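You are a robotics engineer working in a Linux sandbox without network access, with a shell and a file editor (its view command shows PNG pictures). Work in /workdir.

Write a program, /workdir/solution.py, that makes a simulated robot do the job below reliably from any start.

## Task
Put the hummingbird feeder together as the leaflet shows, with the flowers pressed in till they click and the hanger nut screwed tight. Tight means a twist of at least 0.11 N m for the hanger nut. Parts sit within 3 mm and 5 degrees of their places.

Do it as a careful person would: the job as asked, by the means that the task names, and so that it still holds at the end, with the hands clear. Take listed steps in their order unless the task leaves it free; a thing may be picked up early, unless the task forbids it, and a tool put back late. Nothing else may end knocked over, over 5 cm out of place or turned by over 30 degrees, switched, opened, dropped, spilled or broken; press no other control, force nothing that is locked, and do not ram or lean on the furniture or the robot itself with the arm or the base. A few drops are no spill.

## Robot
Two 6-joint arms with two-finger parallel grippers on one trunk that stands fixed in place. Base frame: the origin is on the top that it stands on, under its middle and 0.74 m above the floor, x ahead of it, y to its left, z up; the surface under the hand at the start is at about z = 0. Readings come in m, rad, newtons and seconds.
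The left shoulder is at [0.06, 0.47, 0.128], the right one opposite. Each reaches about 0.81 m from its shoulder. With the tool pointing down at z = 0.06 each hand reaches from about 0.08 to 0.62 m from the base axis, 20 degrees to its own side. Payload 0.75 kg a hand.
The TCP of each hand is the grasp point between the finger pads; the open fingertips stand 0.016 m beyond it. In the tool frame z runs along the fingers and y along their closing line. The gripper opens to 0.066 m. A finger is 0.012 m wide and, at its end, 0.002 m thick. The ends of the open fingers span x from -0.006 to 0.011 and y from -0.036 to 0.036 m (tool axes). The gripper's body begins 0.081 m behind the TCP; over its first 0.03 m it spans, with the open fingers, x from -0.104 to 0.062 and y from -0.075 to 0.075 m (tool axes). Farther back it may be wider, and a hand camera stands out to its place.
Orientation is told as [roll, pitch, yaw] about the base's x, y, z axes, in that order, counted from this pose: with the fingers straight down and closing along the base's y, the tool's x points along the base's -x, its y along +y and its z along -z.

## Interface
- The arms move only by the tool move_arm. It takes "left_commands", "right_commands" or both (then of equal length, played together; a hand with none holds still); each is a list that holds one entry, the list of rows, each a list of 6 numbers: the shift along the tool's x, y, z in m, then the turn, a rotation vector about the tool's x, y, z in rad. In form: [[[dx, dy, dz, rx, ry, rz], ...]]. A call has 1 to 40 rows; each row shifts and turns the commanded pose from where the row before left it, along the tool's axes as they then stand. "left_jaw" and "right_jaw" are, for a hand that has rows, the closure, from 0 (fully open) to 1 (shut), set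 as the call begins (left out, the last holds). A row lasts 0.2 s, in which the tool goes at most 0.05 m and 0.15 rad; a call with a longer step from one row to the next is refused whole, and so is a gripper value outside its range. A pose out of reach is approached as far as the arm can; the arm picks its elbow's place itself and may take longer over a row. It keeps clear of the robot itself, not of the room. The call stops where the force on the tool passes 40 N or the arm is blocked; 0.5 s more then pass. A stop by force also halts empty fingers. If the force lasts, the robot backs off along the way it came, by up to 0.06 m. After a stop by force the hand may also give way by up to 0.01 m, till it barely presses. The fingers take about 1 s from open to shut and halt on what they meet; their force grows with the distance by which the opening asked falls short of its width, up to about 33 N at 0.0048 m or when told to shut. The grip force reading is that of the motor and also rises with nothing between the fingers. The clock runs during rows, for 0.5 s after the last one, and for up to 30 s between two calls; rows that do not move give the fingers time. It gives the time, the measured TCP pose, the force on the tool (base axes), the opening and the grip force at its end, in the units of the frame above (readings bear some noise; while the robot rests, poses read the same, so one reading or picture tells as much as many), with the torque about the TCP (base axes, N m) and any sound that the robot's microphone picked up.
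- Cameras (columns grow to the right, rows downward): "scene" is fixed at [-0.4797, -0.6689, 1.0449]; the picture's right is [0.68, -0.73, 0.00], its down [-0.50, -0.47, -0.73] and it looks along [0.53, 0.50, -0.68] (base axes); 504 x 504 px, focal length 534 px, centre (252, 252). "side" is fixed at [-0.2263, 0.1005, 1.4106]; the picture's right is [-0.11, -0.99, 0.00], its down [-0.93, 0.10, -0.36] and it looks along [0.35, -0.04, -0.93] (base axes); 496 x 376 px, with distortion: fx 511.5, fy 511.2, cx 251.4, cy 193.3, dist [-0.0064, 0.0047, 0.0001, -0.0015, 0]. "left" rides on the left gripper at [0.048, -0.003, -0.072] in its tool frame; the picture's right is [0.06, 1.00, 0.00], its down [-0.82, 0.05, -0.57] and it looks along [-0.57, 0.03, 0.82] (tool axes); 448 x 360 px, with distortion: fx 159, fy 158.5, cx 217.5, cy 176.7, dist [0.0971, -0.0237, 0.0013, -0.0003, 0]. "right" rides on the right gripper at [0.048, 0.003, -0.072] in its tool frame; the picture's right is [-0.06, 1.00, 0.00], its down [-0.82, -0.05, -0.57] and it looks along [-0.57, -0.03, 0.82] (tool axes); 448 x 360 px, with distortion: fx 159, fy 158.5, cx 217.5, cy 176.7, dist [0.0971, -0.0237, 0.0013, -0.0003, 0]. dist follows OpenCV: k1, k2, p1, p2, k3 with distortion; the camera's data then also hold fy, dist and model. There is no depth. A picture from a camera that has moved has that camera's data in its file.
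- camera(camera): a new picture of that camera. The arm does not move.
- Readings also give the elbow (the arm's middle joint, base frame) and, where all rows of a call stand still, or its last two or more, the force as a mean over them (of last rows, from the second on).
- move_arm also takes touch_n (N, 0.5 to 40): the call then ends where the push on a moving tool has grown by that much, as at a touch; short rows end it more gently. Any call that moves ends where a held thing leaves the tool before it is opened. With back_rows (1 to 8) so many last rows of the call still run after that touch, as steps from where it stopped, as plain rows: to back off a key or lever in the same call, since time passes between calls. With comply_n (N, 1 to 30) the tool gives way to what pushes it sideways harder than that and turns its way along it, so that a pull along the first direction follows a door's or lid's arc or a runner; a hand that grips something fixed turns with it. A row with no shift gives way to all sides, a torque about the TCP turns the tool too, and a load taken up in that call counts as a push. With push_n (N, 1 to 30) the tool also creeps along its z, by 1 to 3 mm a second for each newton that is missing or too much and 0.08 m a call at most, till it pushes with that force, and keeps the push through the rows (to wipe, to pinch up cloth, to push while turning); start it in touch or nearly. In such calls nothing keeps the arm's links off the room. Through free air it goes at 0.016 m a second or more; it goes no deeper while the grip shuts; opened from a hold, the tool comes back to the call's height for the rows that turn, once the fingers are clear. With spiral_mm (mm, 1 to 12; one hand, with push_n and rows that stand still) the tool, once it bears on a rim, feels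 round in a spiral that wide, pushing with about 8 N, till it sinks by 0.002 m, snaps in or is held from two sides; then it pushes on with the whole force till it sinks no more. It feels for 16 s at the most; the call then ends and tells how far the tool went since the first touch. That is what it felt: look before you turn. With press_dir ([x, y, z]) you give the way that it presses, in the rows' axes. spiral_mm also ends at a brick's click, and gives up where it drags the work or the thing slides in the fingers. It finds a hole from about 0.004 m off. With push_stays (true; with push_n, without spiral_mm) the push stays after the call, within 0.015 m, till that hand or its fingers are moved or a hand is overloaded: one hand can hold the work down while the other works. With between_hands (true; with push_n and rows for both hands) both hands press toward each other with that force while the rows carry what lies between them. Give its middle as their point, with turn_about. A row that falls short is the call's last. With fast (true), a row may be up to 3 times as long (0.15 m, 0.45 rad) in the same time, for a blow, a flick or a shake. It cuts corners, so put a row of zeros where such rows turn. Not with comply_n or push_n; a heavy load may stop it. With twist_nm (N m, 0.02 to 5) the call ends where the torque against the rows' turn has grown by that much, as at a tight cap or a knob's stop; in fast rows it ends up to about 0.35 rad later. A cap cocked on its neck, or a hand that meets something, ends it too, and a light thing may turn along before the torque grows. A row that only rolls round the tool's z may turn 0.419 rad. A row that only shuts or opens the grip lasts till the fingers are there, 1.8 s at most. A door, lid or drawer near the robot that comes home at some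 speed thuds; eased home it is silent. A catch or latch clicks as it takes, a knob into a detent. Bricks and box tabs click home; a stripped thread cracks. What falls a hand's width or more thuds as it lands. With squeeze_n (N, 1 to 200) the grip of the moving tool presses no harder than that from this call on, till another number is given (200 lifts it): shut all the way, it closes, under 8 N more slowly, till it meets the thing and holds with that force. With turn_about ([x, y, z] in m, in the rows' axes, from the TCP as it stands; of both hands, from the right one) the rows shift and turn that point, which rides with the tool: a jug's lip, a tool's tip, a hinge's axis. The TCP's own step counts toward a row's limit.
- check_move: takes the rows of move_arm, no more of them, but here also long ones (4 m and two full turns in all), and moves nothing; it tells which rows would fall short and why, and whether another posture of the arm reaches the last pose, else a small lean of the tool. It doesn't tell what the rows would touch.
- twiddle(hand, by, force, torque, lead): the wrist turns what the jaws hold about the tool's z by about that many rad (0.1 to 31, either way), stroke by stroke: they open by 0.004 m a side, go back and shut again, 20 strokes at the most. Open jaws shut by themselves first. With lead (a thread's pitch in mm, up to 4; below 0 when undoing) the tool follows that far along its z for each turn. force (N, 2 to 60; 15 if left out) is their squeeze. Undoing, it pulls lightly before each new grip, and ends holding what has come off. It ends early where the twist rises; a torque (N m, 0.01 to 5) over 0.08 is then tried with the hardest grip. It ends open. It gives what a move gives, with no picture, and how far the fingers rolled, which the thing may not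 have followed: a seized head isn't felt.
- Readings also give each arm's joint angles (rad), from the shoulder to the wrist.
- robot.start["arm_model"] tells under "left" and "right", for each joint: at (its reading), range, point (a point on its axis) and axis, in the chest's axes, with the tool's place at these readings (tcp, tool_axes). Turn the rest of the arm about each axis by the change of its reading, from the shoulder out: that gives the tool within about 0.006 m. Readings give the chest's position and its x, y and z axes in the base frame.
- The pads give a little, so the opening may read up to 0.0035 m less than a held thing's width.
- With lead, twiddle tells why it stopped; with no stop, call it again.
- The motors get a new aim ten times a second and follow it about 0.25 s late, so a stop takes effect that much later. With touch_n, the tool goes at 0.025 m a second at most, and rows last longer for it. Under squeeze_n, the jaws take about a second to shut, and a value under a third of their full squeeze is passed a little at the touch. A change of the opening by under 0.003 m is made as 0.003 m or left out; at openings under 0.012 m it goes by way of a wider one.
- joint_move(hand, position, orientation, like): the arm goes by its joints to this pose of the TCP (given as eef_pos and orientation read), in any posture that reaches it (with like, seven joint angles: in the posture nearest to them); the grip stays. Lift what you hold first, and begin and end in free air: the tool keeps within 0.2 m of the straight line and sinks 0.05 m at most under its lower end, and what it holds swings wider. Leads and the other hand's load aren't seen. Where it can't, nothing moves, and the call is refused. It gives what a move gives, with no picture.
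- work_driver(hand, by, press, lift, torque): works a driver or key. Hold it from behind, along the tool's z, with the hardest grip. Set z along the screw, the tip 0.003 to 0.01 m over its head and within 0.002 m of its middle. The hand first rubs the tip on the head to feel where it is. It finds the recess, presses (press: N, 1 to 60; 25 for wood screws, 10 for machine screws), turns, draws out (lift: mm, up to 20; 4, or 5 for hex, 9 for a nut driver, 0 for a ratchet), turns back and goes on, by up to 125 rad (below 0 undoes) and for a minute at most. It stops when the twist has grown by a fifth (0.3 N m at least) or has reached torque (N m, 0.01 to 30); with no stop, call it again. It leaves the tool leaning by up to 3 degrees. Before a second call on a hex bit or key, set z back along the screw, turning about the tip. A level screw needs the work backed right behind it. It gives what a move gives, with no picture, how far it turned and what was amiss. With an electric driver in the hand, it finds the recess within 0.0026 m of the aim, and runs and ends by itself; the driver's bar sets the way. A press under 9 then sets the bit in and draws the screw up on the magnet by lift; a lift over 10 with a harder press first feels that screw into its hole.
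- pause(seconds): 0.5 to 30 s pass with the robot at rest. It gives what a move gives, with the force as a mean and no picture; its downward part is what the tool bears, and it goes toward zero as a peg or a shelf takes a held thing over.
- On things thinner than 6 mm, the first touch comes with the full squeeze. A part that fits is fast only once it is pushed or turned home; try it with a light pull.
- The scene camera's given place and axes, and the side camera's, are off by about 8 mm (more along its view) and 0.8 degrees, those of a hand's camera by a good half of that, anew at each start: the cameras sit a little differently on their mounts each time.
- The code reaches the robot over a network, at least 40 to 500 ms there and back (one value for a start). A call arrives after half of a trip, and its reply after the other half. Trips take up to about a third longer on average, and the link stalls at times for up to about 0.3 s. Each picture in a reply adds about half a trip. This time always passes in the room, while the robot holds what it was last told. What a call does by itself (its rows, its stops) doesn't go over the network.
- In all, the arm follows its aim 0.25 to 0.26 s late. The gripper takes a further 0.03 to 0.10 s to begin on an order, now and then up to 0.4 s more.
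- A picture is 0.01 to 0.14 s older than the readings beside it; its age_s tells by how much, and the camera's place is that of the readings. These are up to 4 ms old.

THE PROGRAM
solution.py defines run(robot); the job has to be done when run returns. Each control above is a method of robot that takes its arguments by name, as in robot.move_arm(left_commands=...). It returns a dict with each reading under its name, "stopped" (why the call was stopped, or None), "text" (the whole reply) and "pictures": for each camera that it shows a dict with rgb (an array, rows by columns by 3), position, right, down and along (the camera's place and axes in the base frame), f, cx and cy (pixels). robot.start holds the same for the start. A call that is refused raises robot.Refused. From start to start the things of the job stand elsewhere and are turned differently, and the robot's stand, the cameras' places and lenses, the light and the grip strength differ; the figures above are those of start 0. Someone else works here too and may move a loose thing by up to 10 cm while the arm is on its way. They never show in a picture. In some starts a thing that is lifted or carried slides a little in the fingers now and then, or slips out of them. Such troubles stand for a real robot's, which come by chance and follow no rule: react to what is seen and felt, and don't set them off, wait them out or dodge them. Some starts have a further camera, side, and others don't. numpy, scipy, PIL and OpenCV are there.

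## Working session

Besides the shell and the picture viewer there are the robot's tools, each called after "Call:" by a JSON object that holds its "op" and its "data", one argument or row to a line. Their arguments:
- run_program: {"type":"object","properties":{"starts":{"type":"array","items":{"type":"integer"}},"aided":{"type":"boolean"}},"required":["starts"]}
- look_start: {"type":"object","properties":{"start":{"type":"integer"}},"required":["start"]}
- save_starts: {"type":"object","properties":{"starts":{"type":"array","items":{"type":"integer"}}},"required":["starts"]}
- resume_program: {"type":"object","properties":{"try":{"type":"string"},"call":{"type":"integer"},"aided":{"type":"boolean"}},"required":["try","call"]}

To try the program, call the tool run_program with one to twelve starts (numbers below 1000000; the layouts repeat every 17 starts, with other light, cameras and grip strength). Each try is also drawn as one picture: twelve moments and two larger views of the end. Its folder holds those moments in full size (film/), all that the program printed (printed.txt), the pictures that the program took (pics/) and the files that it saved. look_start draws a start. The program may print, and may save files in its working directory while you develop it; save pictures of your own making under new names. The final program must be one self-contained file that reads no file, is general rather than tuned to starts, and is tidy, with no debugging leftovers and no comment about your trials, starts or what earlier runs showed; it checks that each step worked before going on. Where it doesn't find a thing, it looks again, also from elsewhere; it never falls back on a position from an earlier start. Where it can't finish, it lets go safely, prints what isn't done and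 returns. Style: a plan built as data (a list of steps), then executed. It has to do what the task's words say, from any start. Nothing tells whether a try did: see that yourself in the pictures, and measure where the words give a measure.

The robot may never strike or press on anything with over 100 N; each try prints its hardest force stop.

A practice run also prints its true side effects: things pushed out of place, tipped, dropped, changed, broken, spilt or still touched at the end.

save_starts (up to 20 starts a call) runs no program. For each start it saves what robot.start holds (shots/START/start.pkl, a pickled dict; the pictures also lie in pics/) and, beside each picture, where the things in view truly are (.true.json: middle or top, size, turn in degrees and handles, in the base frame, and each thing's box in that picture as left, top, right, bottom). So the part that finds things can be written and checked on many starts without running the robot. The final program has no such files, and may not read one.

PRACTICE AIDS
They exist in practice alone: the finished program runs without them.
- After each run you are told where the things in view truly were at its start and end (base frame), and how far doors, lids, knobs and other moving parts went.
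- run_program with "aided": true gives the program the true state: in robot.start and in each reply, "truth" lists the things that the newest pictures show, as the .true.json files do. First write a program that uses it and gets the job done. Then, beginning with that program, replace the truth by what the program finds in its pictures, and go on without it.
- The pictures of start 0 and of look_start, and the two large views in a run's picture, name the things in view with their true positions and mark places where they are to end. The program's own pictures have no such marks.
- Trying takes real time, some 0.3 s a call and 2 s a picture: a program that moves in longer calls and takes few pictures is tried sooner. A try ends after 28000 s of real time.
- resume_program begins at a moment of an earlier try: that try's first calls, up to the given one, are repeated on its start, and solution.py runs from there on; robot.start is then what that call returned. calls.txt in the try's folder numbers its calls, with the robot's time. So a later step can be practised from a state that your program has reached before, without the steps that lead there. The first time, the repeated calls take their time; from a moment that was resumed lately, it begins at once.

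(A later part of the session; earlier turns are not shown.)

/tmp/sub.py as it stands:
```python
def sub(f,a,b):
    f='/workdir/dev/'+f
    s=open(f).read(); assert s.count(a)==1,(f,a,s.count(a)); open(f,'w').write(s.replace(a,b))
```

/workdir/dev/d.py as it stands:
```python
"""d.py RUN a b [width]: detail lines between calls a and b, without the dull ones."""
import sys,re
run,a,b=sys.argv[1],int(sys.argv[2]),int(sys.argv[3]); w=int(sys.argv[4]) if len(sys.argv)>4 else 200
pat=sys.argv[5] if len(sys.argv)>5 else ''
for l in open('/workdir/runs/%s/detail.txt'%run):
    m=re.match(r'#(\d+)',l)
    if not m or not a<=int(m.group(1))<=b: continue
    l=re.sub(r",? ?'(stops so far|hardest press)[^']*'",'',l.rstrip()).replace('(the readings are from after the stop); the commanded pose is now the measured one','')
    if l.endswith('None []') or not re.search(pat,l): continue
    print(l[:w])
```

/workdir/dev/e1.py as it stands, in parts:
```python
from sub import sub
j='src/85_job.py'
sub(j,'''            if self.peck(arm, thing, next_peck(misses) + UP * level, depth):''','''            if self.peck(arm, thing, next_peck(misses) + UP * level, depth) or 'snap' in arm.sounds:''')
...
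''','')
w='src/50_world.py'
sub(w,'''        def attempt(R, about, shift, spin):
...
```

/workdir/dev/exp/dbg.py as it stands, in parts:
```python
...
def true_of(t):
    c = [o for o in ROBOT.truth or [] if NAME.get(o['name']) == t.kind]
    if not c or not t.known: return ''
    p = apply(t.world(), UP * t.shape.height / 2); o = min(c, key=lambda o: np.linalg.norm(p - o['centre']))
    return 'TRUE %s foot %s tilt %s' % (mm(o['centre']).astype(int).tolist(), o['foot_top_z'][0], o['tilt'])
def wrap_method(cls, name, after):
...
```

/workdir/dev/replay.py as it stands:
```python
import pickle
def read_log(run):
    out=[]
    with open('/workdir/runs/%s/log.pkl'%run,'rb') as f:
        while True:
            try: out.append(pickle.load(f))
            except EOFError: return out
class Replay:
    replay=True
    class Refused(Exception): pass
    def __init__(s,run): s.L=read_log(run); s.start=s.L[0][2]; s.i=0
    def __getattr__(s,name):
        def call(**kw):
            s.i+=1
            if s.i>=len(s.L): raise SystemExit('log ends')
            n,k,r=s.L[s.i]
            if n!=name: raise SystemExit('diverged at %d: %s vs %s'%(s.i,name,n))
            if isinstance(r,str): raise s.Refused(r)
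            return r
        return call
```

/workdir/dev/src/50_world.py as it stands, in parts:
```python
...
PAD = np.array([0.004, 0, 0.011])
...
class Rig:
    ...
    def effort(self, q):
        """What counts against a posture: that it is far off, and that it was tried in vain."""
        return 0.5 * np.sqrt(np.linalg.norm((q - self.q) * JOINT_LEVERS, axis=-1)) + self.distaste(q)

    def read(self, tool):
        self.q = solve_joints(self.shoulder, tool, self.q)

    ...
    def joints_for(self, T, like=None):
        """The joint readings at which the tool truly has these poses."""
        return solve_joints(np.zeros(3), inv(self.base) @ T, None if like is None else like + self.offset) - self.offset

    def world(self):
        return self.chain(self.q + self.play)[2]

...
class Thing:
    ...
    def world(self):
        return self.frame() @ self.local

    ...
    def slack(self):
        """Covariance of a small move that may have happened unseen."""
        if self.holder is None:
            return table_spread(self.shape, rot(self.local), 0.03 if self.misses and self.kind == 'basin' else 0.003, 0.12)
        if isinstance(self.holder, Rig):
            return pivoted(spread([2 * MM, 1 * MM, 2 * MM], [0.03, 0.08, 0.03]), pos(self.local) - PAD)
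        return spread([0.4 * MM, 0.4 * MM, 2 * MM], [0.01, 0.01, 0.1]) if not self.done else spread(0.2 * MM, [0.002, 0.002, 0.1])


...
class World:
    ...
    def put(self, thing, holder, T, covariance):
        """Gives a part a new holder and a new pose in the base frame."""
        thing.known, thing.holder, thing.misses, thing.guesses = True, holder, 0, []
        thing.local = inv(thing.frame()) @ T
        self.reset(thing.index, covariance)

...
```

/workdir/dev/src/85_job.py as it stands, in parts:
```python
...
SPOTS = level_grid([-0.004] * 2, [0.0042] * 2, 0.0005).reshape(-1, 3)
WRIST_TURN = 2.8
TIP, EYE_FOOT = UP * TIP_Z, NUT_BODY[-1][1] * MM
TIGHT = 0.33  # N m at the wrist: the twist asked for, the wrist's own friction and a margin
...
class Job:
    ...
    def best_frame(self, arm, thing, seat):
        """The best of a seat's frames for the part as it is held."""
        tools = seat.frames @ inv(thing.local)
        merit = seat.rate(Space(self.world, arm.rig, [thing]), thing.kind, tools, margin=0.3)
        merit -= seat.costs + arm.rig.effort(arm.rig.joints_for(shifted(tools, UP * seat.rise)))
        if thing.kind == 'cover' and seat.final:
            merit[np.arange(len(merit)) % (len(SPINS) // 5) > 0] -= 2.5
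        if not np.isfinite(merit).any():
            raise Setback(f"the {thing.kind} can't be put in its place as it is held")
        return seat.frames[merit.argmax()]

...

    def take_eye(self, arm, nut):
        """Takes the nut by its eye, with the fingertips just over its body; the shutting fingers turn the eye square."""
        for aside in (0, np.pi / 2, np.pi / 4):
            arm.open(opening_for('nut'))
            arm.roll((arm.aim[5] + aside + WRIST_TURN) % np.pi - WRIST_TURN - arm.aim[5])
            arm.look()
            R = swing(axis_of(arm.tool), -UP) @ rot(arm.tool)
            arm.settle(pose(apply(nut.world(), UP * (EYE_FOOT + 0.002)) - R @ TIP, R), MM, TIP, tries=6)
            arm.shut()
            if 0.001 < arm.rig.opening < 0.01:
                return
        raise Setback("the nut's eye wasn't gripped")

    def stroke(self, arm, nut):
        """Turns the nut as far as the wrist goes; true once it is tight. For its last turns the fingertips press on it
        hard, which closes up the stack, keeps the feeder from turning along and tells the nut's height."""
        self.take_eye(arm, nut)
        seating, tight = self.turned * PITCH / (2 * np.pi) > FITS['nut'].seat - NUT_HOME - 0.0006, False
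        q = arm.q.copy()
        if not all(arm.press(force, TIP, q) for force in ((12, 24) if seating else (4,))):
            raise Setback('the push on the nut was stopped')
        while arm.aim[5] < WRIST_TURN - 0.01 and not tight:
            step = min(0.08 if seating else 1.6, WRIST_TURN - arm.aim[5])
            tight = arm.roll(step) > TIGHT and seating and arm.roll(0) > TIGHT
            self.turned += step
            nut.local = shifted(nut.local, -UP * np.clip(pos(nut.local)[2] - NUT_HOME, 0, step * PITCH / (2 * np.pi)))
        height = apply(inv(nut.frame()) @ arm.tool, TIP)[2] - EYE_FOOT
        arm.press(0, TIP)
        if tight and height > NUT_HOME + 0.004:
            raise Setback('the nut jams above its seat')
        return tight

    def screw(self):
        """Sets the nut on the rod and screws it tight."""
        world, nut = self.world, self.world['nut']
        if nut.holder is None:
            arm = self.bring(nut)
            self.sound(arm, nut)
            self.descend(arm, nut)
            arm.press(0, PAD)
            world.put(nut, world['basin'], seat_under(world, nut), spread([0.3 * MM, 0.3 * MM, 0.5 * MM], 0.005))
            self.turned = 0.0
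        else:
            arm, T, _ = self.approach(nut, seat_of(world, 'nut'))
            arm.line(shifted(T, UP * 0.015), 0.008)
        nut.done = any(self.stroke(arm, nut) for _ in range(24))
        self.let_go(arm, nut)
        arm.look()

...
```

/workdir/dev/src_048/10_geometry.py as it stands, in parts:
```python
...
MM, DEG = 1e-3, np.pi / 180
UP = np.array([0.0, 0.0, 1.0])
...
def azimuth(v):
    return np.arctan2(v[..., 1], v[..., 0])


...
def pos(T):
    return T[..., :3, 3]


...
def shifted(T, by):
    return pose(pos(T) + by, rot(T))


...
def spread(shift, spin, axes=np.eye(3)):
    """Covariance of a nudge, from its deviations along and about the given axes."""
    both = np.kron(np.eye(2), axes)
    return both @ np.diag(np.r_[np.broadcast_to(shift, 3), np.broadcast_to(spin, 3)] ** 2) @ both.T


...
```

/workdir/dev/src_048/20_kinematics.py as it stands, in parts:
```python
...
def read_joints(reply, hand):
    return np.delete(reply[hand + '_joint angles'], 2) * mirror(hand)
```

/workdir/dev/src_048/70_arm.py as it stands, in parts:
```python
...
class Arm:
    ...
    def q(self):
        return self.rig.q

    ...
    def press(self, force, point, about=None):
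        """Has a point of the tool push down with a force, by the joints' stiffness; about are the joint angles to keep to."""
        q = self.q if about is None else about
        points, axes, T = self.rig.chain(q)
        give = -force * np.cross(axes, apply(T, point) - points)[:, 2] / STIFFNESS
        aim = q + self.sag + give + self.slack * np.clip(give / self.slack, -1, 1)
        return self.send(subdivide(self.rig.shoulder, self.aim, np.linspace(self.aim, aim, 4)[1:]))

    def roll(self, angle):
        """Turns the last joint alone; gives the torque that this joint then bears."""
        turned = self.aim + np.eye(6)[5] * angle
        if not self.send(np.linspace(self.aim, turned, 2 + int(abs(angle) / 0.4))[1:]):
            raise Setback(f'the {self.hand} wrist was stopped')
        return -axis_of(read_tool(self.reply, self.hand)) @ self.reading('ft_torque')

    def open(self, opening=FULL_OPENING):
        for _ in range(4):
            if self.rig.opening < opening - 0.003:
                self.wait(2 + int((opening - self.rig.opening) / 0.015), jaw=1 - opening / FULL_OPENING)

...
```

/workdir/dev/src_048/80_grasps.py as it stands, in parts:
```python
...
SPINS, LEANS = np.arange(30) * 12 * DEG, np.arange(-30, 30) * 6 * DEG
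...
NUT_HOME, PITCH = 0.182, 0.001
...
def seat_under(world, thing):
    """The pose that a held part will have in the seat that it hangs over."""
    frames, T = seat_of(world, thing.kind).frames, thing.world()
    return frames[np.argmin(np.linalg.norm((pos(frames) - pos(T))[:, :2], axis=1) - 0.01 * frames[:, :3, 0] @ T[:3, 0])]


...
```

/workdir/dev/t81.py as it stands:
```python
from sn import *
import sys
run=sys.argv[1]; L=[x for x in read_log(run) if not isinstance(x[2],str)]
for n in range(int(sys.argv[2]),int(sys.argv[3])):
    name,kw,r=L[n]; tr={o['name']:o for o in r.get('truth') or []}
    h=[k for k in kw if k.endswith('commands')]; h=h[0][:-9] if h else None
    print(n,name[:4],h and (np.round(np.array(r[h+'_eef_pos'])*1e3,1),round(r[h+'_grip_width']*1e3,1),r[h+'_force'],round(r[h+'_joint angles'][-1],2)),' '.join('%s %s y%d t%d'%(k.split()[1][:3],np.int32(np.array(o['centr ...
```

View /workdir/start0/pics/000_scene.png

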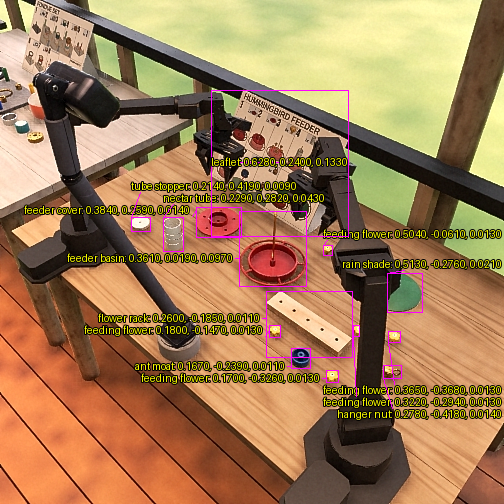

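```bash
cd /workdir/dev; cat > t82.py <<'E'
from sn import *
import sys
w=lambda a:(a+180)%360-180
for run in sys.argv[1:]:
    L=[x for x in read_log(run) if not isinstance(x[2],str)]
    D=open('/workdir/runs/%s/detail.txt'%run).read().splitlines()
    ns=[int(l.split()[0][1:]) for l in D if 'STROKE' in l]
    if not ns: continue
    n0=[int(l.split()[0][1:]) for l in D if 'PECK nut' in l and int(l.split()[0][1:])<ns[0]][-1]
    hand=[k for k in L[ns[0]][1] if k.endswith('commands')][0][:-9]
    out=[]; q0=read_joints(L[n0][2],hand)[5]
    for n in range(n0,ns[2]):
        a,b=L[n-1][2],L[n][2]
        if L[n][1].get(hand+'_jaw')==1:
            A={o['name']:o for o in a.get('truth') or []}; B={o['name']:o for o in b.get('truth') or []}
            try: out.append('nut %+d basin %+d cover %+d'%tuple(w(B[k]['yaw']-A[k]['yaw']) for k in('hanger nut','feeder basin','feeder cover')))
            except KeyError: out.append('?')
    print(run,hand,'q6 %.1f'%q0,' | '.join(out))
E
python3 t82.py $(ls ../runs | grep '^04[789]')
```

```text
047_start107 left q6 1.5 nut +0 basin +0 cover +0 | nut -19 basin +0 cover +0 | nut +0 basin +0 cover +0 | nut +0 basin +0 cover +0
047_start112 left q6 -2.2 nut -24 basin +0 cover +0 | nut +0 basin +0 cover +0 | nut +0 basin +0 cover +1
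047_start113 left q6 1.1 nut -42 basin +0 cover +0 | nut -1 basin +0 cover +0 | nut +0 basin +0 cover +0
047_start114 left q6 -2.6 nut -70 basin -1 cover -1 | nut -2 basin +0 cover +0 | nut -1 basin +0 cover +0
047_start115 right q6 2.0 nut -48 basin +0 cover +0 | nut +0 basin +0 cover +0 | nut -1 basin +0 cover +0
047_start116 left q6 2.3 nut -21 basin +0 cover +0 | nut +0 basin +0 cover +0 | nut +0 basin +0 cover +0
047_start118 left q6 1.6 nut -13 basin +1 cover +0 | nut +0 basin +0 cover +0 | nut +0 basin +0 cover +0
047_start119 left q6 -0.6 nut -48 basin -1 cover +0 | nut +0 basin +0 cover +0 | nut +0 basin +0 cover +0
047_start120 right q6 -2.0 nut -61 basin +0 cover +0 | nut +0 basin +0 cover +0 | nut +0 basin +0 cover +0
047_start121 left q6 2.0 nut +43 basin +48 cover +50 | nut +0 basin +0 cover -1 | nut +0 basin +0 cover +0
048_start117 left q6 1.6 nut +44 basin +44 cover +37 | nut +0 basin +0 cover +0 | nut +0 basin +0 cover +0
048_start122 right q6 1.8 nut -70 basin -1 cover +0 | nut +0 basin +0 cover +0 | nut +0 basin +0 cover +0
048_start123 left q6 0.3 nut -29 basin +1 cover +0 | nut +0 basin +0 cover +0 | nut +0 basin +0 cover +0
048_start124 left q6 0.9 nut -32 basin +0 cover +0 | nut -2 basin +0 cover +0 | nut +0 basin +0 cover +0
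048_start125 right q6 2.6 nut -43 basin +0 cover +0 | nut +0 basin +0 cover +0 | nut +0 basin +0 cover +1
048_start126 left q6 -0.4 nut -54 basin -2 cover -3 | nut +0 basin -1 cover +0 | nut +0 basin +0 cover +0
048_start127 left q6 -1.0 nut -25 basin +0 cover +0 | nut +0 basin +0 cover +0 | nut +0 basin +0 cover +0
048_start128 left q6 -1.7 nut -17 basin +0 cover +0 | nut +0 basin +0 cover +0 | nut -1 basin +0 cover +0
048_start129 left q6 -2.6 nut -19 basin +0 cover +0 | nut +0 basin +0 cover +0 | nut +0 basin +0 cover +0
048_start130 right q6 -0.1 nut +13 basin +14 cover +15 | nut +0 basin +0 cover +0 | nut +0 basin +0 cover +0
048_start131 left q6 -0.2 nut -13 basin +1 cover +0 | nut +0 basin +0 cover +0 | nut +0 basin +0 cover +0
048_start132 right q6 2.6 nut +63 basin +0 cover +0 | nut +0 basin +0 cover +0 | nut +0 basin +0 cover +0
049_start133 left q6 2.3 nut -32 basin +0 cover +0 | nut +0 basin +0 cover +0 | nut +0 basin +0 cover +0
049_start134 left q6 1.1 nut +50 basin +57 cover +48 | nut +1 basin +0 cover +0 | nut +0 basin +0 cover +0
049_start135 left q6 2.3 nut -37 basin -1 cover +0 | nut +0 basin +0 cover +0 | nut +0 basin +0 cover +0
049_start136 left q6 1.0 nut -23 basin -1 cover +0 | nut +1 basin +0 cover +1 | nut +0 basin +0 cover +0
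049_start137 right q6 -2.6 nut -67 basin -1 cover +0 | nut +0 basin +0 cover +0 | nut +0 basin +0 cover +0
049_start138 left q6 -2.0 nut +43 basin +48 cover +45 | nut -3 basin +0 cover +0 | nut +0 basin +0 cover +0
049_start139 right q6 1.2 nut +0 basin +0 cover +0 | nut +18 basin +27 cover +26 | nut +0 basin +0 cover +0 | nut +0 basin +0 cover +0
049_start140 left q6 0.1 nut +67 basin +63 cover +55 | nut -1 basin +0 cover +0 | nut +0 basin +0 cover +0
049_start141 left q6 0.4 nut +0 basin +0 cover +0 | nut -16 basin +0 cover +0 | nut +0 basin +0 cover +0 | nut +0 basin +0 cover +0
049_start142 right q6 2.4 nut +0 basin +0 cover +0 | nut -9 basin +0 cover +0 | nut +0 basin +0 cover +0 | nut +0 basin +0 cover +0
049_start143 left q6 -0.8 nut -27 basin +1 cover +1 | nut +0 basin +0 cover +0 | nut +0 basin +0 cover +0
049_start144 left q6 -2.6 nut -38 basin +0 cover +1 | nut +0 basin +0 cover -1 | nut +0 basin +1 cover +0
```

```bash
cd /workdir/dev; python3 d.py 049_start135 760 860 230 | cut -c1-230; python3 t81.py 049_start135 795 830 | cut -c1-200; python3 - <<'E'
from sn import *
L=[x for x in read_log('049_start135') if not isinstance(x[2],str)]
print([ (n,o['centre']) for n,x in enumerate(L) for o in x[2].get('truth') or [] if 'stopper' in o['name']][-1])
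E
```

```text
#763 look left w39.8 sh0.91 mo0.90 nu0.94 MISS co,fl,fl,fl
#769   press 4 True [410.2 140.1 207. ] F [-0.9, 1.8, 2.8]
#772   press 0 True [408.4 140.8 206.9] F [-4.3, 4.1, -0.4]
#772 STROKE 781:-38/-125(-4,223.8,39.8) 872:100/97(4,222.5,2.9) 961:67/214(9,222.8,2.9) nut@basin p[ -0.4  -0.2 186. ] tilt 0.1 az -7 spin -18.0 sup 0.94/1.00 TRUE [404, 144, 204] foot 0.186 tilt 0 -171.0
#776 look left w39.8 sh0.93 mo0.76 nu0.94 MISS co,fl,fl,fl
#781   press 4 True [410.6 139.9 207.7] F [4.7, -5.4, 7.8]
#784   press 0 True [406.6 141.7 208. ] F [-5.8, 4.5, -1.1]
#784 STROKE 961:-80/-76(0,222.8,39.8) 1052:71/149(4,223.5,2.9) 1141:61/158(5,223.6,2.9) nut@basin p[ -0.4  -0.2 185.5] tilt 0.2 az -7 spin -18.0 sup 0.94/1.00 TRUE [403, 144, 204] foot 0.185 tilt 1 -171.0
#788 look left w39.8 sh0.96 nu0.54 MISS co,mo,fl,fl,fl
#792   press 4 True [411.2 140.1 206. ] F [0.6, -0.9, 3.7]
#795   press 0 True [406.5 141.9 207.3] F [-3.9, 3.4, -6.0]
#795 STROKE 1141:-33/-57(-0,224.7,39.8) 1232:79/181(4,222.1,2.9) 1319:78/214(8,223.2,2.9) nut@basin p[ -0.4  -0.2 184.8] tilt 0.1 az -1 spin -18.0 sup 0.54/1.00 TRUE [406, 143, 205] foot 0.185 tilt 2 -172.0
#799 look left w39.8 sh0.96 nu0.70 MISS co,mo,fl,fl,fl
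#804   press 4 True [409.9 141.8 206.5] F [1.9, -1.4, 6.8]
#807   press 0 True [406.3 143.1 206.6] F [2.9, -1.3, 0.1]
#807 STROKE 1320:-40/-69(2,223.1,39.8) 1411:87/170(12,222.0,2.9) 1499:69/149(5,222.7,2.9) nut@basin p[ -1.    0.4 179.6] tilt 0.2 az 29 spin -19.2 sup 0.70/1.00 TRUE [405, 145, 204] foot 0.185 tilt 1 -173.0
#811 look left w39.8 sh0.94 nu0.85 MISS co,mo,fl,fl,fl
#817 look left w40.0 sh0.87 nu0.61 MISS co,mo,fl,fl,fl
#825 look left w39.6 sh0.91 mo0.74 nu0.68 MISS co,fl,fl,fl
#828 STROKE 1499:-56/-88(-1,221.3,39.8) 1499:-47/-87(-4,214.1,40.0) 1499:82/136(-2,214.4,39.6) nut@basin p[ -0.7   0.6 180.2] tilt 1.8 az 110 spin -18.6 sup 0.68/0.97 TRUE [402, 148, 203] foot 0.184 tilt 0 -173.0
#828 SETBACK the nut's eye wasn't gripped ['screw', '<genexpr>', 'stroke', 'stroke', 'take_eye']
#834 look left w49.5 sh1.00 mo0.71 nu0.58 MISS co,fl,fl,fl
#834 APPROACH nut@basin p[ -0.5   0.4 180.4] tilt 1.8 az 99 spin -20.2 sup 0.58/1.00 TRUE [403, 148, 202] foot 0.184 tilt 0 left pitch 0 final True q [-0.77  0.45  0.88  0.02  1.85  1.61]
#838 look left w49.5 sh0.92 mo0.80 nu0.84 MISS co,fl,fl,fl
#846   press 4 True [408.1 143.8 204.6] F [4.8, -4.7, 10.8]
#850   press 0 True [407.8 144.1 204.2] F [5.3, -4.8, 5.1]
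#850 STROKE 1499:-79/-13(2,216.5,49.5) 1524:67/174(8,220.7,2.9) 1615:80/210(6,220.5,2.9) 1678:32/164(4,220.4,2.9) nut@basin p[ -0.5   0.5 180.7] tilt 1.8 az 92 spin -18.3 sup 0.84/1.00 TRUE [403, 148, 202] foot 0.183 tilt 0 -173.0
#854 look left w39.8 sh0.95 mo0.82 nu0.88 MISS co,fl,fl,fl
795 move (array([403.2, 148.3, 220.8]), 2.9, [-3.9, 3.4, -6.0], -2.78) bas [403 145  99] y-172 t2 cov [403 146  34] y115 t2 sha [404 145 141] y84 t2 nut [406 143 205] y-25 t2
796 move (array([403.2, 148.2, 220.7]), 39.8, [1.6, -1.1, 1.8], -2.78) bas [401 147  97] y-172 t0 cov [402 146  33] y115 t0 sha [401 147 140] y84 t0 nut [401 147 203] y-25 t0
797 move (array([403.8, 147.6, 220.6]), 39.8, [3.5, -3.8, 1.6], 0.35) bas [401 147  97] y-172 t0 cov [402 146  33] y115 t0 sha [401 147 140] y84 t0 nut [401 147 203] y-25 t0
798 move (array([403.7, 147.7, 220.4]), 39.8, [5.7, -5.6, 3.5], 0.36) bas [401 147  97] y-172 t0 cov [402 146  33] y115 t0 sha [401 147 140] y84 t0 nut [401 147 203] y-25 t0
799 came None bas [401 147  97] y-172 t0 cov [402 146  33] y115 t0 sha [401 147 140] y84 t0 nut [401 147 203] y-25 t0
800 move (array([406.1, 147.1, 214.4]), 39.8, [6.3, -6.5, 3.5], 0.36) bas [401 147  97] y-172 t0 cov [402 146  33] y115 t0 sha [401 147 140] y84 t0 nut [401 147 203] y-25 t0
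801 move (array([406.3, 148.2, 212.2]), 39.8, [-2.0, 2.2, -0.4], 0.36) bas [401 147  97] y-172 t0 cov [402 146  33] y115 t0 sha [401 147 140] y84 t0 nut [401 147 203] y-25 t0
802 move (array([405.9, 146.2, 215. ]), 39.8, [4.3, -4.4, 1.0], 0.36) bas [401 147  97] y-172 t0 cov [402 146  33] y115 t0 sha [401 147 140] y84 t0 nut [401 147 203] y-25 t0
803 move (array([405.8, 146.7, 220.1]), 2.9, [6.1, -4.3, 3.6], 0.36) bas [400 146  98] y-172 t0 cov [402 146  33] y115 t0 sha [401 147 140] y84 t0 nut [401 145 203] y-25 t0
804 move (array([406.1, 148.5, 219.9]), 2.9, [1.9, -1.4, 6.8], 0.36) bas [400 147  97] y-172 t0 cov [401 146  33] y116 t0 sha [401 148 140] y85 t0 nut [401 147 203] y-24 t0
805 move (array([401.8, 146.1, 219.4]), 2.9, [1.4, -3.9, 11.8], -1.22) bas [400 147  98] y-172 t0 cov [401 146  33] y116 t0 sha [402 148 140] y85 t0 nut [402 147 203] y-116 t0
806 move (array([402.6, 149.1, 220.1]), 2.9, [-3.0, 3.1, 4.9], -2.79) bas [403 146  99] y-173 t1 cov [403 147  34] y114 t1 sha [404 146 141] y83 t1 nut [405 144 204] y155 t1
807 move (array([402.6, 149.6, 220. ]), 2.9, [2.9, -1.3, 0.1], -2.78) bas [403 146  99] y-173 t1 cov [403 147  34] y114 t1 sha [404 147 141] y83 t1 nut [405 145 204] y155 t1
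808 move (array([402.7, 149.5, 219.2]), 39.8, [4.8, -3.7, 2.3], -2.78) bas [402 148  97] y-173 t0 cov [403 147  33] y114 t0 sha [402 148 140] y83 t0 nut [402 148 202] y155 t0
809 move (array([401.7, 150.4, 218.8]), 39.8, [-0.6, -0.2, -0.6], 0.35) bas [402 148  97] y-173 t0 cov [403 147  33] y114 t0 sha [402 148 140] y83 t0 nut [402 148 202] y155 t0
810 move (array([401.7, 150.5, 218.9]), 39.8, [0.3, 0.1, -0.5], 0.35) bas [402 148  97] y-173 t0 cov [403 147  33] y114 t0 sha [402 148 140] y83 t0 nut [402 148 202] y155 t0
811 came None bas [402 148  97] y-173 t0 cov [403 147  33] y114 t0 sha [402 148 140] y83 t0 nut [402 148 202] y155 t0
812 move (array([405.6, 148. , 214.4]), 39.8, [-2.2, 0.5, 0.5], 0.35) bas [402 148  97] y-173 t0 cov [403 147  33] y114 t0 sha [402 148 140] y83 t0 nut [402 148 202] y155 t0
813 move (array([406.9, 149. , 214. ]), 27.1, [-2.3, 1.2, 1.9], 0.35) bas [402 147  98] y-173 t0 cov [403 147  33] y114 t0 sha [402 148 140] y83 t0 nut [403 147 203] y155 t0
814 move (array([406.9, 149. , 213.9]), 40.0, [-1.2, -0.2, 0.9], 0.35) bas [402 148  97] y-173 t0 cov [403 147  33] y114 t0 sha [402 148 140] y83 t0 nut [402 148 202] y155 t0
815 move (array([406.7, 148.5, 211.5]), 40.0, [-5.8, 4.1, -3.9], 1.91) bas [402 148  97] y-173 t0 cov [403 147  33] y114 t0 sha [402 148 140] y83 t0 nut [402 148 202] y155 t0
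816 move (array([406.6, 148.5, 211.2]), 40.0, [-3.0, 2.8, -1.9], 1.92) bas [402 148  97] y-173 t0 cov [403 147  33] y114 t0 sha [402 148 140] y83 t0 nut [402 148 202] y155 t0
817 came None bas [402 148  97] y-173 t0 cov [403 147  33] y114 t0 sha [402 148 140] y83 t0 nut [402 148 202] y155 t0
818 move (array([407. , 148.1, 215.4]), 40.0, [5.9, -5.4, 2.2], 1.92) bas [402 148  97] y-173 t0 cov [403 147  33] y114 t0 sha [402 148 140] y83 t0 nut [402 148 202] y155 t0
819 move (array([406.6, 148.2, 215. ]), 40.0, [0.9, -0.8, 2.0], 1.92) bas [402 148  97] y-173 t0 cov [403 147  33] y114 t0 sha [402 148 140] y83 t0 nut [402 148 202] y155 t0
820 move (array([405.9, 147.1, 214.4]), 40.0, [1.0, -0.9, 1.9], 1.92) bas [402 148  97] y-173 t0 cov [403 147  33] y114 t0 sha [402 148 140] y83 t0 nut [402 148 202] y155 t0
821 move (array([404.6, 147. , 213.8]), 26.8, [-3.4, 3.2, 0.2], 1.92) bas [402 147  98] y-173 t1 cov [403 147  33] y114 t1 sha [403 148 140] y83 t1 nut [404 147 203] y155 t1
822 move (array([404.9, 146.2, 213.5]), 39.6, [0.6, -0.4, 2.3], 1.92) bas [402 147  97] y-173 t0 cov [403 147  33] y114 t0 sha [402 148 140] y83 t0 nut [403 148 202] y155 t0
823 move (array([404.8, 147. , 211.8]), 39.6, [-2.1, 4.0, -1.6], 1.15) bas [402 147  97] y-173 t0 cov [403 147  33] y114 t0 sha [402 148 140] y83 t0 nut [403 148 202] y155 t0
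824 move (array([404.8, 146.9, 211.8]), 39.6, [-3.0, 1.9, 0.2], 1.15) bas [402 147  97] y-173 t0 cov [403 147  33] y114 t0 sha [402 148 140] y83 t0 nut [403 148 202] y155 t0
825 came None bas [402 147  97] y-173 t0 cov [403 147  33] y114 t0 sha [402 148 140] y83 t0 nut [403 148 202] y155 t0
826 move (array([403.7, 151.8, 212.1]), 39.6, [4.1, -3.3, -0.3], 1.14) bas [402 147  97] y-173 t0 cov [403 147  33] y114 t0 sha [402 148 140] y83 t0 nut [403 148 202] y155 t0
827 move (array([404.7, 151. , 213.7]), 39.6, [4.0, -3.8, -0.1], 1.14) bas [402 147  97] y-173 t0 cov [403 147  33] y114 t0 sha [402 148 140] y83 t0 nut [403 148 202] y155 t0
828 move (array([405.1, 151.2, 214.9]), 26.6, [4.1, -3.9, -0.6], 1.14) bas [402 148  97] y-173 t0 cov [403 147  33] y114 t0 sha [402 148 140] y83 t0 nut [402 148 203] y155 t0
829 move (array([405.3, 151.1, 214.8]), 38.5, [2.5, -2.5, 1.0], 1.14) bas [402 147  97] y-173 t0 cov [403 147  33] y114 t0 sha [402 148 140] y83 t0 nut [403 148 202] y155 t0
(1053, [0.401, 0.149, 0.117])
```

```bash
cd /workdir/dev; python3 d.py 049_start141 175 300 230 | cut -c1-230; echo; python3 d.py 049_start140 170 200 230
```

```text
#177 look left w25.7 ba0.96 co0.84 fl0.93 MISS  flower@left p[-5.1  0.7 32.1] tilt 1.0 az -176 spin 14.2 sup 0.93/0.84 TRUE [288, 7, 51] foot 0.038 tilt 3
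#183   PECK flower aim [ 1.5 -0.5 10.5] got [ 1.4 -0.1  8.4] False F [-2.8, 2.6, 5.3]
#190   PECK flower aim [-0.5 -1.5 10.5] got [-0.7 -1.7  8.7] False F [-1.5, 1.4, 9.4]
#196   PECK flower aim [-1.   1.5 10.5] got [-1.4  2.   8.6] False F [-1.9, 6.6, 5.5]
#199 look left w25.6 ba0.97 co0.82 fl0.92 MISS  flower@left p[-5.1  0.6 32.5] tilt 0.9 az -112 spin 14.2 sup 0.92/0.77 TRUE [286, 12, 51] foot 0.037 tilt 4
#206   PECK flower aim [ 1.5  0.  11.6] got [ 1.9 -0.8  8. ] False F [-3.1, 5.5, 5.6]
#212   PECK flower aim [ 1.   1.5 11.6] got [1.3 3.1 8. ] False F [-1.3, 1.1, 6.0]
#219   PECK flower aim [ 1.   1.  11.6] got [0.8 0.7 8.3] False F [-1.6, 1.8, 6.8]
#222 look left w25.6 ba0.96 co0.85 fl0.88 MISS  flower@left p[-5.1  0.6 32.7] tilt 0.5 az -123 spin 14.2 sup 0.88/0.82 TRUE [290, 10, 53] foot 0.04 tilt 4
#229   PECK flower aim [ 0.  -2.  12.4] got [-0.1 -2.2  8. ] False F [-1.7, 2.5, 6.5]
#236   PECK flower aim [ 2.   0.5 12.4] got [1.2 0.8 7.9] False F [-4.1, 6.4, 5.8]
#243   PECK flower aim [ 2.  -1.  12.4] got [ 2.8 -0.1  7.7] False F [-1.1, 5.7, 5.9]
#246 look left w25.6 ba0.96 co0.90 fl0.88 MISS  flower@left p[-4.9  0.6 32.9] tilt 0.8 az -135 spin 14.0 sup 0.88/0.84 TRUE [290, 7, 53] foot 0.039 tilt 4
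#246 SETBACK the flower doesn't go in ['plant', 'descend', 'enter']
#249 look left w25.6 ba0.92 co0.90 sh1.00 fl0.97 fl0.87 MISS  flower@left p[-4.7  0.5 32.8] tilt 1.1 az -125 spin 13.9 sup 0.87/0.85 TRUE [289, 7, 98] foot 0.085 tilt 4
#253 look left w25.6 ba0.87 co0.83 fl0.89 MISS  flower@left p[-4.7  0.5 32.3] tilt 0.5 az -119 spin 13.9 sup 0.89/0.85 TRUE [185, -22, 59] foot 0.045 tilt 5
#262 look left w37.6 ba0.82 co0.91 fl0.92 MISS
#262 PUT flower@table p[180.  -19.6  -0. ] tilt 0.1 az -167 spin 24.1 sup 0.92/1.00 TRUE [184, -22, 13] foot 0.0 tilt 0
#267 look right w48.1 sh0.96 mo0.94 fl0.92 MISS
#267 APPROACH flower@table p[ 308.6 -215.     0. ] tilt 0.1 az -122 spin -31.3 sup 0.92/1.00 TRUE [312, -218, 13] foot 0.0 tilt 0 right pitch 18 final True q [0.67 0.33 1.69 0.17 1.37 0.54]
#273 look right w24.7 sh1.00 mo0.95 fl0.88 MISS  flower@right p[-2.7  1.3 32.1] tilt 0.7 az -19 spin 4.6 sup 0.88/0.90 TRUE [311, -217, 53] foot 0.04 tilt 2
#276 look right w24.7 ba0.77 co0.94 sh1.00 fl0.95 fl0.87 fl0.88 MISS  flower@right p[-1.6  0.9 31.7] tilt 1.0 az -21 spin 3.1 sup 0.95/0.85 TRUE [369, -4, 120] foot 0.106 tilt 3
#280 look right w24.7 ba0.90 co0.92 sh0.96 fl0.88 fl0.87 fl0.87 MISS  flower@right p[-1.2  0.6 31.2] tilt 0.7 az -15 spin 2.2 sup 0.88/0.93 TRUE [341, -17, 61] foot 0.048 tilt 2
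#287   PECK flower aim [ 0.  0. 12.] got [ 0.4 -0.4  4.2] True F [-0.6, -1.9, 1.6]
#292   t=515.2 move_arm None ['heard: snap']
#292   press 7 True [341.  -13.3  20.5] F [0.4, 2.4, 10.4]
#293   press 0 True [340.6 -13.5  20.6] F [-1.3, -0.6, 0.0]
#297 look right w37.6 ba0.79 co0.94 sh1.00 mo1.00 fl0.94 fl0.96 MISS
#297 LEFT flower@cover p[-38.8 -28.3   0.9] tilt 0.1 az 177 spin -33.3 sup 0.94/1.00 TRUE [344, -17, 33] foot 0.02 tilt 0
#297 STEP press in flower 2 of 5 True t 521.6 real 313 cpu 15
#300 look right w47.7 fl0.93 fl0.89 MISS
#300 APPROACH flower@table p[ 200.1 -222.5   -0. ] tilt 0.7 az 86 spin 35.0 sup 0.93/1.00 TRUE [203, -225, 13] foot 0.0 tilt 0 right pitch 30 final True q [0.74 0.19 1.97 0.34 1.37 0.63]

#170   t=328.0 move_arm None ['heard: snap']
#170   press 7 True [250.5  27.3  20.4] F [-0.8, 3.2, 10.2]
#171   press 0 True [250.2  27.7  20.5] F [-2.0, -4.2, 0.4]
#175 look right w37.5 ba0.97 co0.81 fl0.96 fl0.95 MISS
#175 LEFT flower@cover p[-38.8  28.2   0.9] tilt 0.3 az -162 spin 25.2 sup 0.96/1.00 TRUE [249, 25, 33] foot 0.02 tilt 0
#175 STEP press in flower 2 of 5 True t 333.8 real 68 cpu 5
#178 look right w47.3 sh1.00 mo1.00 fl1.00 MISS
#178 APPROACH flower@table p[ 398.8 -134.3    0.1] tilt 0.3 az 168 spin -21.9 sup 1.00/1.00 TRUE [397, -140, 13] foot 0.0 tilt 0 right pitch 18 final True q [0.63 0.45 1.51 0.28 1.18 1.48]
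#185 look right w24.6 sh0.79 fl0.93 MISS  flower@right p[-3.4  0.7 31.6] tilt 0.3 az -169 spin -3.4 sup 0.93/0.82 TRUE [397, -140, 54] foot 0.041 tilt 2
#185 SETBACK the right arm has no free way ['plant', 'bring', 'carry', 'sight', 'travel']
#187 look right w24.6 sh0.75 fl0.95 MISS  flower@right p[-3.6  0.8 31.8] tilt 1.1 az -155 spin -3.1 sup 0.95/0.82 TRUE [398, -139, 57] foot 0.044 tilt 2
#190 look right w24.6 ba0.86 fl0.88 fl0.89 MISS  flower@right p[-3.6  0.7 32. ] tilt 0.4 az -57 spin -2.0 sup 0.89/0.83 TRUE [197, -83, 59] foot 0.045 tilt 3
#197 look right w37.8 ba0.76 fl0.93 MISS
#197 PUT flower@table p[200.5 -79.2  -0. ] tilt 0.0 az -149 spin -24.6 sup 0.93/1.00 TRUE [198, -83, 13] foot 0.0 tilt 0
#200 look right w47.6 fl0.96 MISS
#200 APPROACH flower@table p[ 114.3 -283.3    0. ] tilt 0.6 az -32 spin 16.4 sup 0.96/1.00 TRUE [111, -286, 13] foot 0.0 tilt 0 right pitch 24 final True q [ 1.12 -0.04  2.25  0.11  1.31  0.31]
```

```bash
cd /workdir/dev; cat > t83.py <<'E'
from sn import *
import sys
run=sys.argv[1]; L=[x for x in read_log(run) if not isinstance(x[2],str)]
for n in range(int(sys.argv[2]),int(sys.argv[3])):
    name,kw,r=L[n]; tr=r.get('truth') or []
    h=[k for k in kw if k.endswith('commands')]; h=h[0][:-9] if h else None
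    cov=[o for o in tr if o['name']=='feeder cover']
    if not h or not cov: continue
    c=cov[0]; f=min((o for o in tr if 'flower' in o['name']),key=lambda o:np.linalg.norm(np.subtract(o['centre'],r[h+'_eef_pos'])))
    d=np.subtract(f['centre'],c['centre'])
    print(n,np.round(np.array(r[h+'_eef_pos'])*1e3,1),r[h+'_force'],'flower',np.int32(np.array(f['centre'])*1e3+.5),'foot',f['foot_top_z'][0],'t',f['tilt'],'r %.1f az %.1f'%(np.linalg.norm(d[:2])*1e3,(azimuth(d)/DEG-c['yaw']+36)%72-36),'cover t',c['tilt'])
E
python3 t83.py 049_start141 177 246 | awk 'NR%2==0'; python3 t83.py 049_start141 283 294
```

```text
179 [280.1   2.   63.2] [0.0, -0.7, 1.1] flower [290   9  50] foot 0.037 t 4 r 49.2 az 16.6 cover t 0
181 [280.7   2.6  58.9] [-0.5, -0.6, 2.1] flower [290   9  46] foot 0.032 t 4 r 49.2 az 16.6 cover t 0
183 [280.6   2.1  56.5] [-2.8, 2.6, 5.3] flower [290   9  43] foot 0.03 t 4 r 49.2 az 16.6 cover t 0
185 [278.4  -0.6  63.1] [-1.0, 2.5, 1.1] flower [288   6  50] foot 0.037 t 3 r 52.4 az 18.5 cover t 0
187 [278.6   0.1  59.2] [-0.2, 0.4, 1.9] flower [288   7  46] foot 0.033 t 4 r 51.9 az 17.6 cover t 0
189 [278.5   0.6  56.8] [-2.8, 8.0, 4.3] flower [288   7  44] foot 0.03 t 4 r 51.9 az 17.6 cover t 0
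191 [277.4   5.   63.8] [1.9, -8.2, -0.8] flower [287  12  50] foot 0.037 t 4 r 50.7 az 12.0 cover t 0
193 [278.5   4.3  59.4] [-0.5, 0.6, 1.3] flower [288  11  46] foot 0.033 t 4 r 50.2 az 13.5 cover t 0
195 [277.6   4.7  56.8] [-1.5, 7.1, 4.2] flower [287  11  44] foot 0.03 t 4 r 51.1 az 13.1 cover t 0
197 [276.9   5.3  62.2] [1.3, -1.1, -3.1] flower [287  12  49] foot 0.036 t 4 r 50.3 az 10.0 cover t 0
200 [278.5   1.6  63.4] [-2.6, 6.9, -0.4] flower [288   8  50] foot 0.037 t 4 r 51.0 az 14.6 cover t 0
202 [281.    1.6  60.5] [-1.0, 3.4, 0.3] flower [290   8  47] foot 0.034 t 4 r 49.2 az 15.6 cover t 0
204 [281.3   1.3  58. ] [-0.6, -0.5, 1.1] flower [290   8  45] foot 0.031 t 4 r 49.2 az 15.6 cover t 0
206 [281.    1.7  56.6] [-3.1, 5.5, 5.6] flower [290   8  43] foot 0.03 t 4 r 49.2 az 15.6 cover t 0
208 [280.5   3.9  64.1] [-0.3, -0.3, 1.2] flower [290  10  51] foot 0.037 t 4 r 48.8 az 15.5 cover t 0
210 [280.6   4.   60.5] [-1.0, 0.9, 1.7] flower [290  10  48] foot 0.034 t 4 r 48.8 az 15.5 cover t 0
212 [280.5   5.1  56.5] [-1.3, 1.1, 6.0] flower [290  12  44] foot 0.03 t 4 r 47.5 az 11.2 cover t 0
214 [279.8   3.9  62.3] [-1.4, 6.3, -0.8] flower [289  11  49] foot 0.036 t 4 r 49.2 az 14.0 cover t 0
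216 [280.6   3.   57.7] [-0.9, 3.0, 1.0] flower [290  10  45] foot 0.031 t 4 r 48.8 az 15.5 cover t 0
218 [279.8   3.   56.8] [-2.7, 4.4, 4.0] flower [289  10  44] foot 0.03 t 4 r 49.7 az 15.0 cover t 0
220 [280.1   3.5  65.4] [1.5, -2.7, -3.1] flower [290  10  52] foot 0.039 t 4 r 48.8 az 15.5 cover t 0
223 [279.8   1.9  65.9] [-1.6, 6.3, 0.4] flower [289   8  53] foot 0.039 t 4 r 50.5 az 17.1 cover t 0
225 [278.7   0.6  61.4] [-2.0, 6.4, 0.9] flower [288   7  48] foot 0.035 t 4 r 51.9 az 17.6 cover t 0
227 [279.1  -0.   56.8] [-2.4, 5.7, 1.1] flower [288   7  44] foot 0.03 t 4 r 51.9 az 17.6 cover t 0
229 [279.5  -0.5  56.7] [-1.7, 2.5, 6.5] flower [289   6  44] foot 0.03 t 4 r 51.0 az 17.1 cover t 0
231 [281.4   3.2  65.2] [-0.7, 1.6, 2.0] flower [291  10  52] foot 0.038 t 4 r 47.4 az 13.9 cover t 0
233 [281.4   2.1  61.2] [1.2, -0.6, 1.9] flower [291   9  48] foot 0.035 t 4 r 47.9 az 15.0 cover t 0
235 [280.3   3.1  56.7] [-3.0, 6.4, 2.1] flower [290  10  44] foot 0.03 t 4 r 48.3 az 13.4 cover t 0
237 [282.1   2.1  67.1] [-0.5, -1.4, -2.3] flower [291   9  54] foot 0.04 t 4 r 47.9 az 15.0 cover t 0
239 [280.9  -0.1  63.3] [0.8, -1.3, 1.8] flower [290   6  50] foot 0.037 t 4 r 50.1 az 17.6 cover t 0
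241 [282.1   1.9  56.5] [-1.9, 6.0, 1.6] flower [291   9  43] foot 0.03 t 4 r 47.9 az 15.0 cover t 0
243 [281.9   0.9  56.6] [-1.1, 5.7, 5.9] flower [291   8  43] foot 0.03 t 4 r 48.3 az 15.1 cover t 0
245 [280.3   0.5  65.7] [-0.2, -2.2, -2.1] flower [290   7  53] foot 0.039 t 4 r 49.6 az 15.6 cover t 0
283 [344.  -22.2  64.6] [0.5, 1.1, 2.3] flower [343 -16  47] foot 0.034 t 2 r 47.9 az 16.8 cover t 0
284 [343.6 -22.6  61.5] [-0.2, -0.2, 0.3] flower [343 -16  44] foot 0.031 t 2 r 47.9 az 16.8 cover t 0
285 [343.2 -22.8  59. ] [-2.3, -1.7, 1.5] flower [342 -16  41] foot 0.028 t 2 r 46.9 az 18.1 cover t 0
286 [344.1 -23.5  55.7] [-2.0, -1.9, 0.7] flower [343 -17  38] foot 0.025 t 2 r 48.1 az 19.0 cover t 0
287 [344.2 -22.8  53.7] [-0.6, -1.9, 1.6] flower [343 -16  36] foot 0.023 t 2 r 47.1 az 19.3 cover t 0
288 [344.3 -22.4  52.4] [-0.8, -0.4, 0.3] flower [343 -16  35] foot 0.021 t 2 r 47.9 az 16.8 cover t 0
289 [344.5 -21.9  51.9] [0.0, -1.3, 2.1] flower [344 -15  34] foot 0.021 t 2 r 47.1 az 18.3 cover t 0
290 [344.7 -21.6  51.6] [-1.3, -1.8, 4.0] flower [344 -15  34] foot 0.021 t 2 r 48.1 az 18.0 cover t 0
291 [344.6 -21.5  51.5] [-1.6, -2.8, 7.6] flower [344 -15  34] foot 0.021 t 2 r 48.1 az 18.0 cover t 0
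292 [344.7 -22.1  50.5] [0.4, 2.4, 10.4] flower [344 -16  33] foot 0.02 t 1 r 48.1 az 18.0 cover t 0
293 [344.4 -22.2  50.6] [-1.3, -0.6, 0.0] flower [344 -16  33] foot 0.02 t 1 r 48.3 az 19.2 cover t 0
```

```bash
cd /workdir/dev; python3 - <<'E'
from sub import sub
sub('src/50_world.py','''        return spread([0.4 * MM, 0.4 * MM, 2 * MM], [0.01, 0.01, 0.1]) if not self.done else spread(0.2 * MM, [0.002, 0.002, 0.1])
''','''        if self.done or self.kind == 'nut':
            return spread(0.2 * MM, [0.002, 0.002, 0.1])
        return spread([0.4 * MM, 0.4 * MM, 2 * MM], [0.01, 0.01, 0.1])
''')
sub('src/85_job.py','''WRIST_TURN = 2.8
''','''WRIST_TURN, FIRST_TURN = 2.8, 1.7
''')
sub('src/85_job.py','''        merit -= seat.costs + arm.rig.effort(arm.rig.joints_for(shifted(tools, UP * seat.rise)))
        if thing.kind == 'cover' and seat.final:
            merit[np.arange(len(merit)) % (len(SPINS) // 5) > 0] -= 2.5
''','''        q = arm.rig.joints_for(shifted(tools, UP * seat.rise))
        merit -= seat.costs + arm.rig.effort(q)
        if thing.kind == 'cover' and seat.final:
            merit[np.arange(len(merit)) % (len(SPINS) // 5) > 0] -= 2.5
        if thing.kind == 'nut' and seat.final:
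            merit[q[:, 5] > WRIST_TURN - FIRST_TURN] -= 2.5
''')
sub('src/85_job.py','''    def take_eye(self, arm, nut):
''','''    def start_thread(self, arm, nut):
        """Gives the nut a first turn as it is held, so that it can then turn both ways without taking the feeder along."""
        self.turned = np.clip(WRIST_TURN - arm.aim[5], 0, FIRST_TURN)
        arm.press(3, PAD)
        self.world.put(nut, self.world['basin'], seat_under(self.world, nut), spread([0.3 * MM, 0.3 * MM, 0.5 * MM], 0.005))
        arm.roll(self.turned)
        arm.press(0, PAD)

    def take_eye(self, arm, nut):
''')
sub('src/85_job.py','''            arm.press(0, PAD)
            world.put(nut, world['basin'], seat_under(world, nut), spread([0.3 * MM, 0.3 * MM, 0.5 * MM], 0.005))
            self.turned = 0.0
''','''            self.start_thread(arm, nut)
''')
E
grep -n "turned" src/85_job.py; sed -n '/def screw/,/arm.look()/p' src/85_job.py; cat exp/full.py | head -40
```

```text
24:        self.turned = 0.0  # how far the nut has been screwed on
410:        self.turned = np.clip(WRIST_TURN - arm.aim[5], 0, FIRST_TURN)
413:        arm.roll(self.turned)
433:        seating, tight = self.turned * PITCH / (2 * np.pi) > FITS['nut'].seat - NUT_HOME - 0.0006, False
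440:            self.turned += step
    def screw(self):
        """Sets the nut on the rod and screws it tight."""
        world, nut = self.world, self.world['nut']
        if nut.holder is None:
            arm = self.bring(nut)
            self.sound(arm, nut)
            self.descend(arm, nut)
            self.start_thread(arm, nut)
        else:
            arm, T, _ = self.approach(nut, seat_of(world, 'nut'))
            arm.line(shifted(T, UP * 0.015), 0.008)
        nut.done = any(self.stroke(arm, nut) for _ in range(24))
        self.let_go(arm, nut)
        arm.look()
```

```bash
cd /workdir/dev; python3 - <<'E'
from sub import sub
sub('src/85_job.py','''    def start_thread(self, arm, nut):
        """Gives the nut a first turn as it is held, so that it can then turn both ways without taking the feeder along."""
        self.turned = np.clip(WRIST_TURN - arm.aim[5], 0, FIRST_TURN)
        arm.press(3, PAD)
        self.world.put(nut, self.world['basin'], seat_under(self.world, nut), spread([0.3 * MM, 0.3 * MM, 0.5 * MM], 0.005))
        arm.roll(self.turned)
        arm.press(0, PAD)
''','''    def twist(self, arm, nut, most):
        """Turns the nut on by an angle, or as far as the wrist goes; gives the torque at the wrist."""
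        angle = np.clip(WRIST_TURN - arm.aim[5], 0, most)
        self.turned += angle
        nut.local = shifted(nut.local, -UP * np.clip(pos(nut.local)[2] - NUT_HOME, 0, angle * PITCH / (2 * np.pi)))
        return arm.roll(angle)

    def start_thread(self, arm, nut):
        """Gives the nut a first turn as it is held, so that it can then turn both ways without taking the feeder along."""
        arm.press(3, PAD)
        self.world.put(nut, self.world['basin'], seat_under(self.world, nut), spread([0.3 * MM, 0.3 * MM, 0.5 * MM], 0.005))
        self.turned = 0.0
        self.twist(arm, nut, FIRST_TURN)
        arm.press(0, PAD)
''')
sub('src/85_job.py','''            step = min(0.08 if seating else 1.6, WRIST_TURN - arm.aim[5])
            tight = arm.roll(step) > TIGHT and seating and arm.roll(0) > TIGHT
            self.turned += step
            nut.local = shifted(nut.local, -UP * np.clip(pos(nut.local)[2] - NUT_HOME, 0, step * PITCH / (2 * np.pi)))
''','''            tight = self.twist(arm, nut, 0.08 if seating else 1.6) > TIGHT and seating and arm.roll(0) > TIGHT
''')
E
python3 build.py full; rm -rf src_050; cp -r src src_050
```

```text
2599 lines
```

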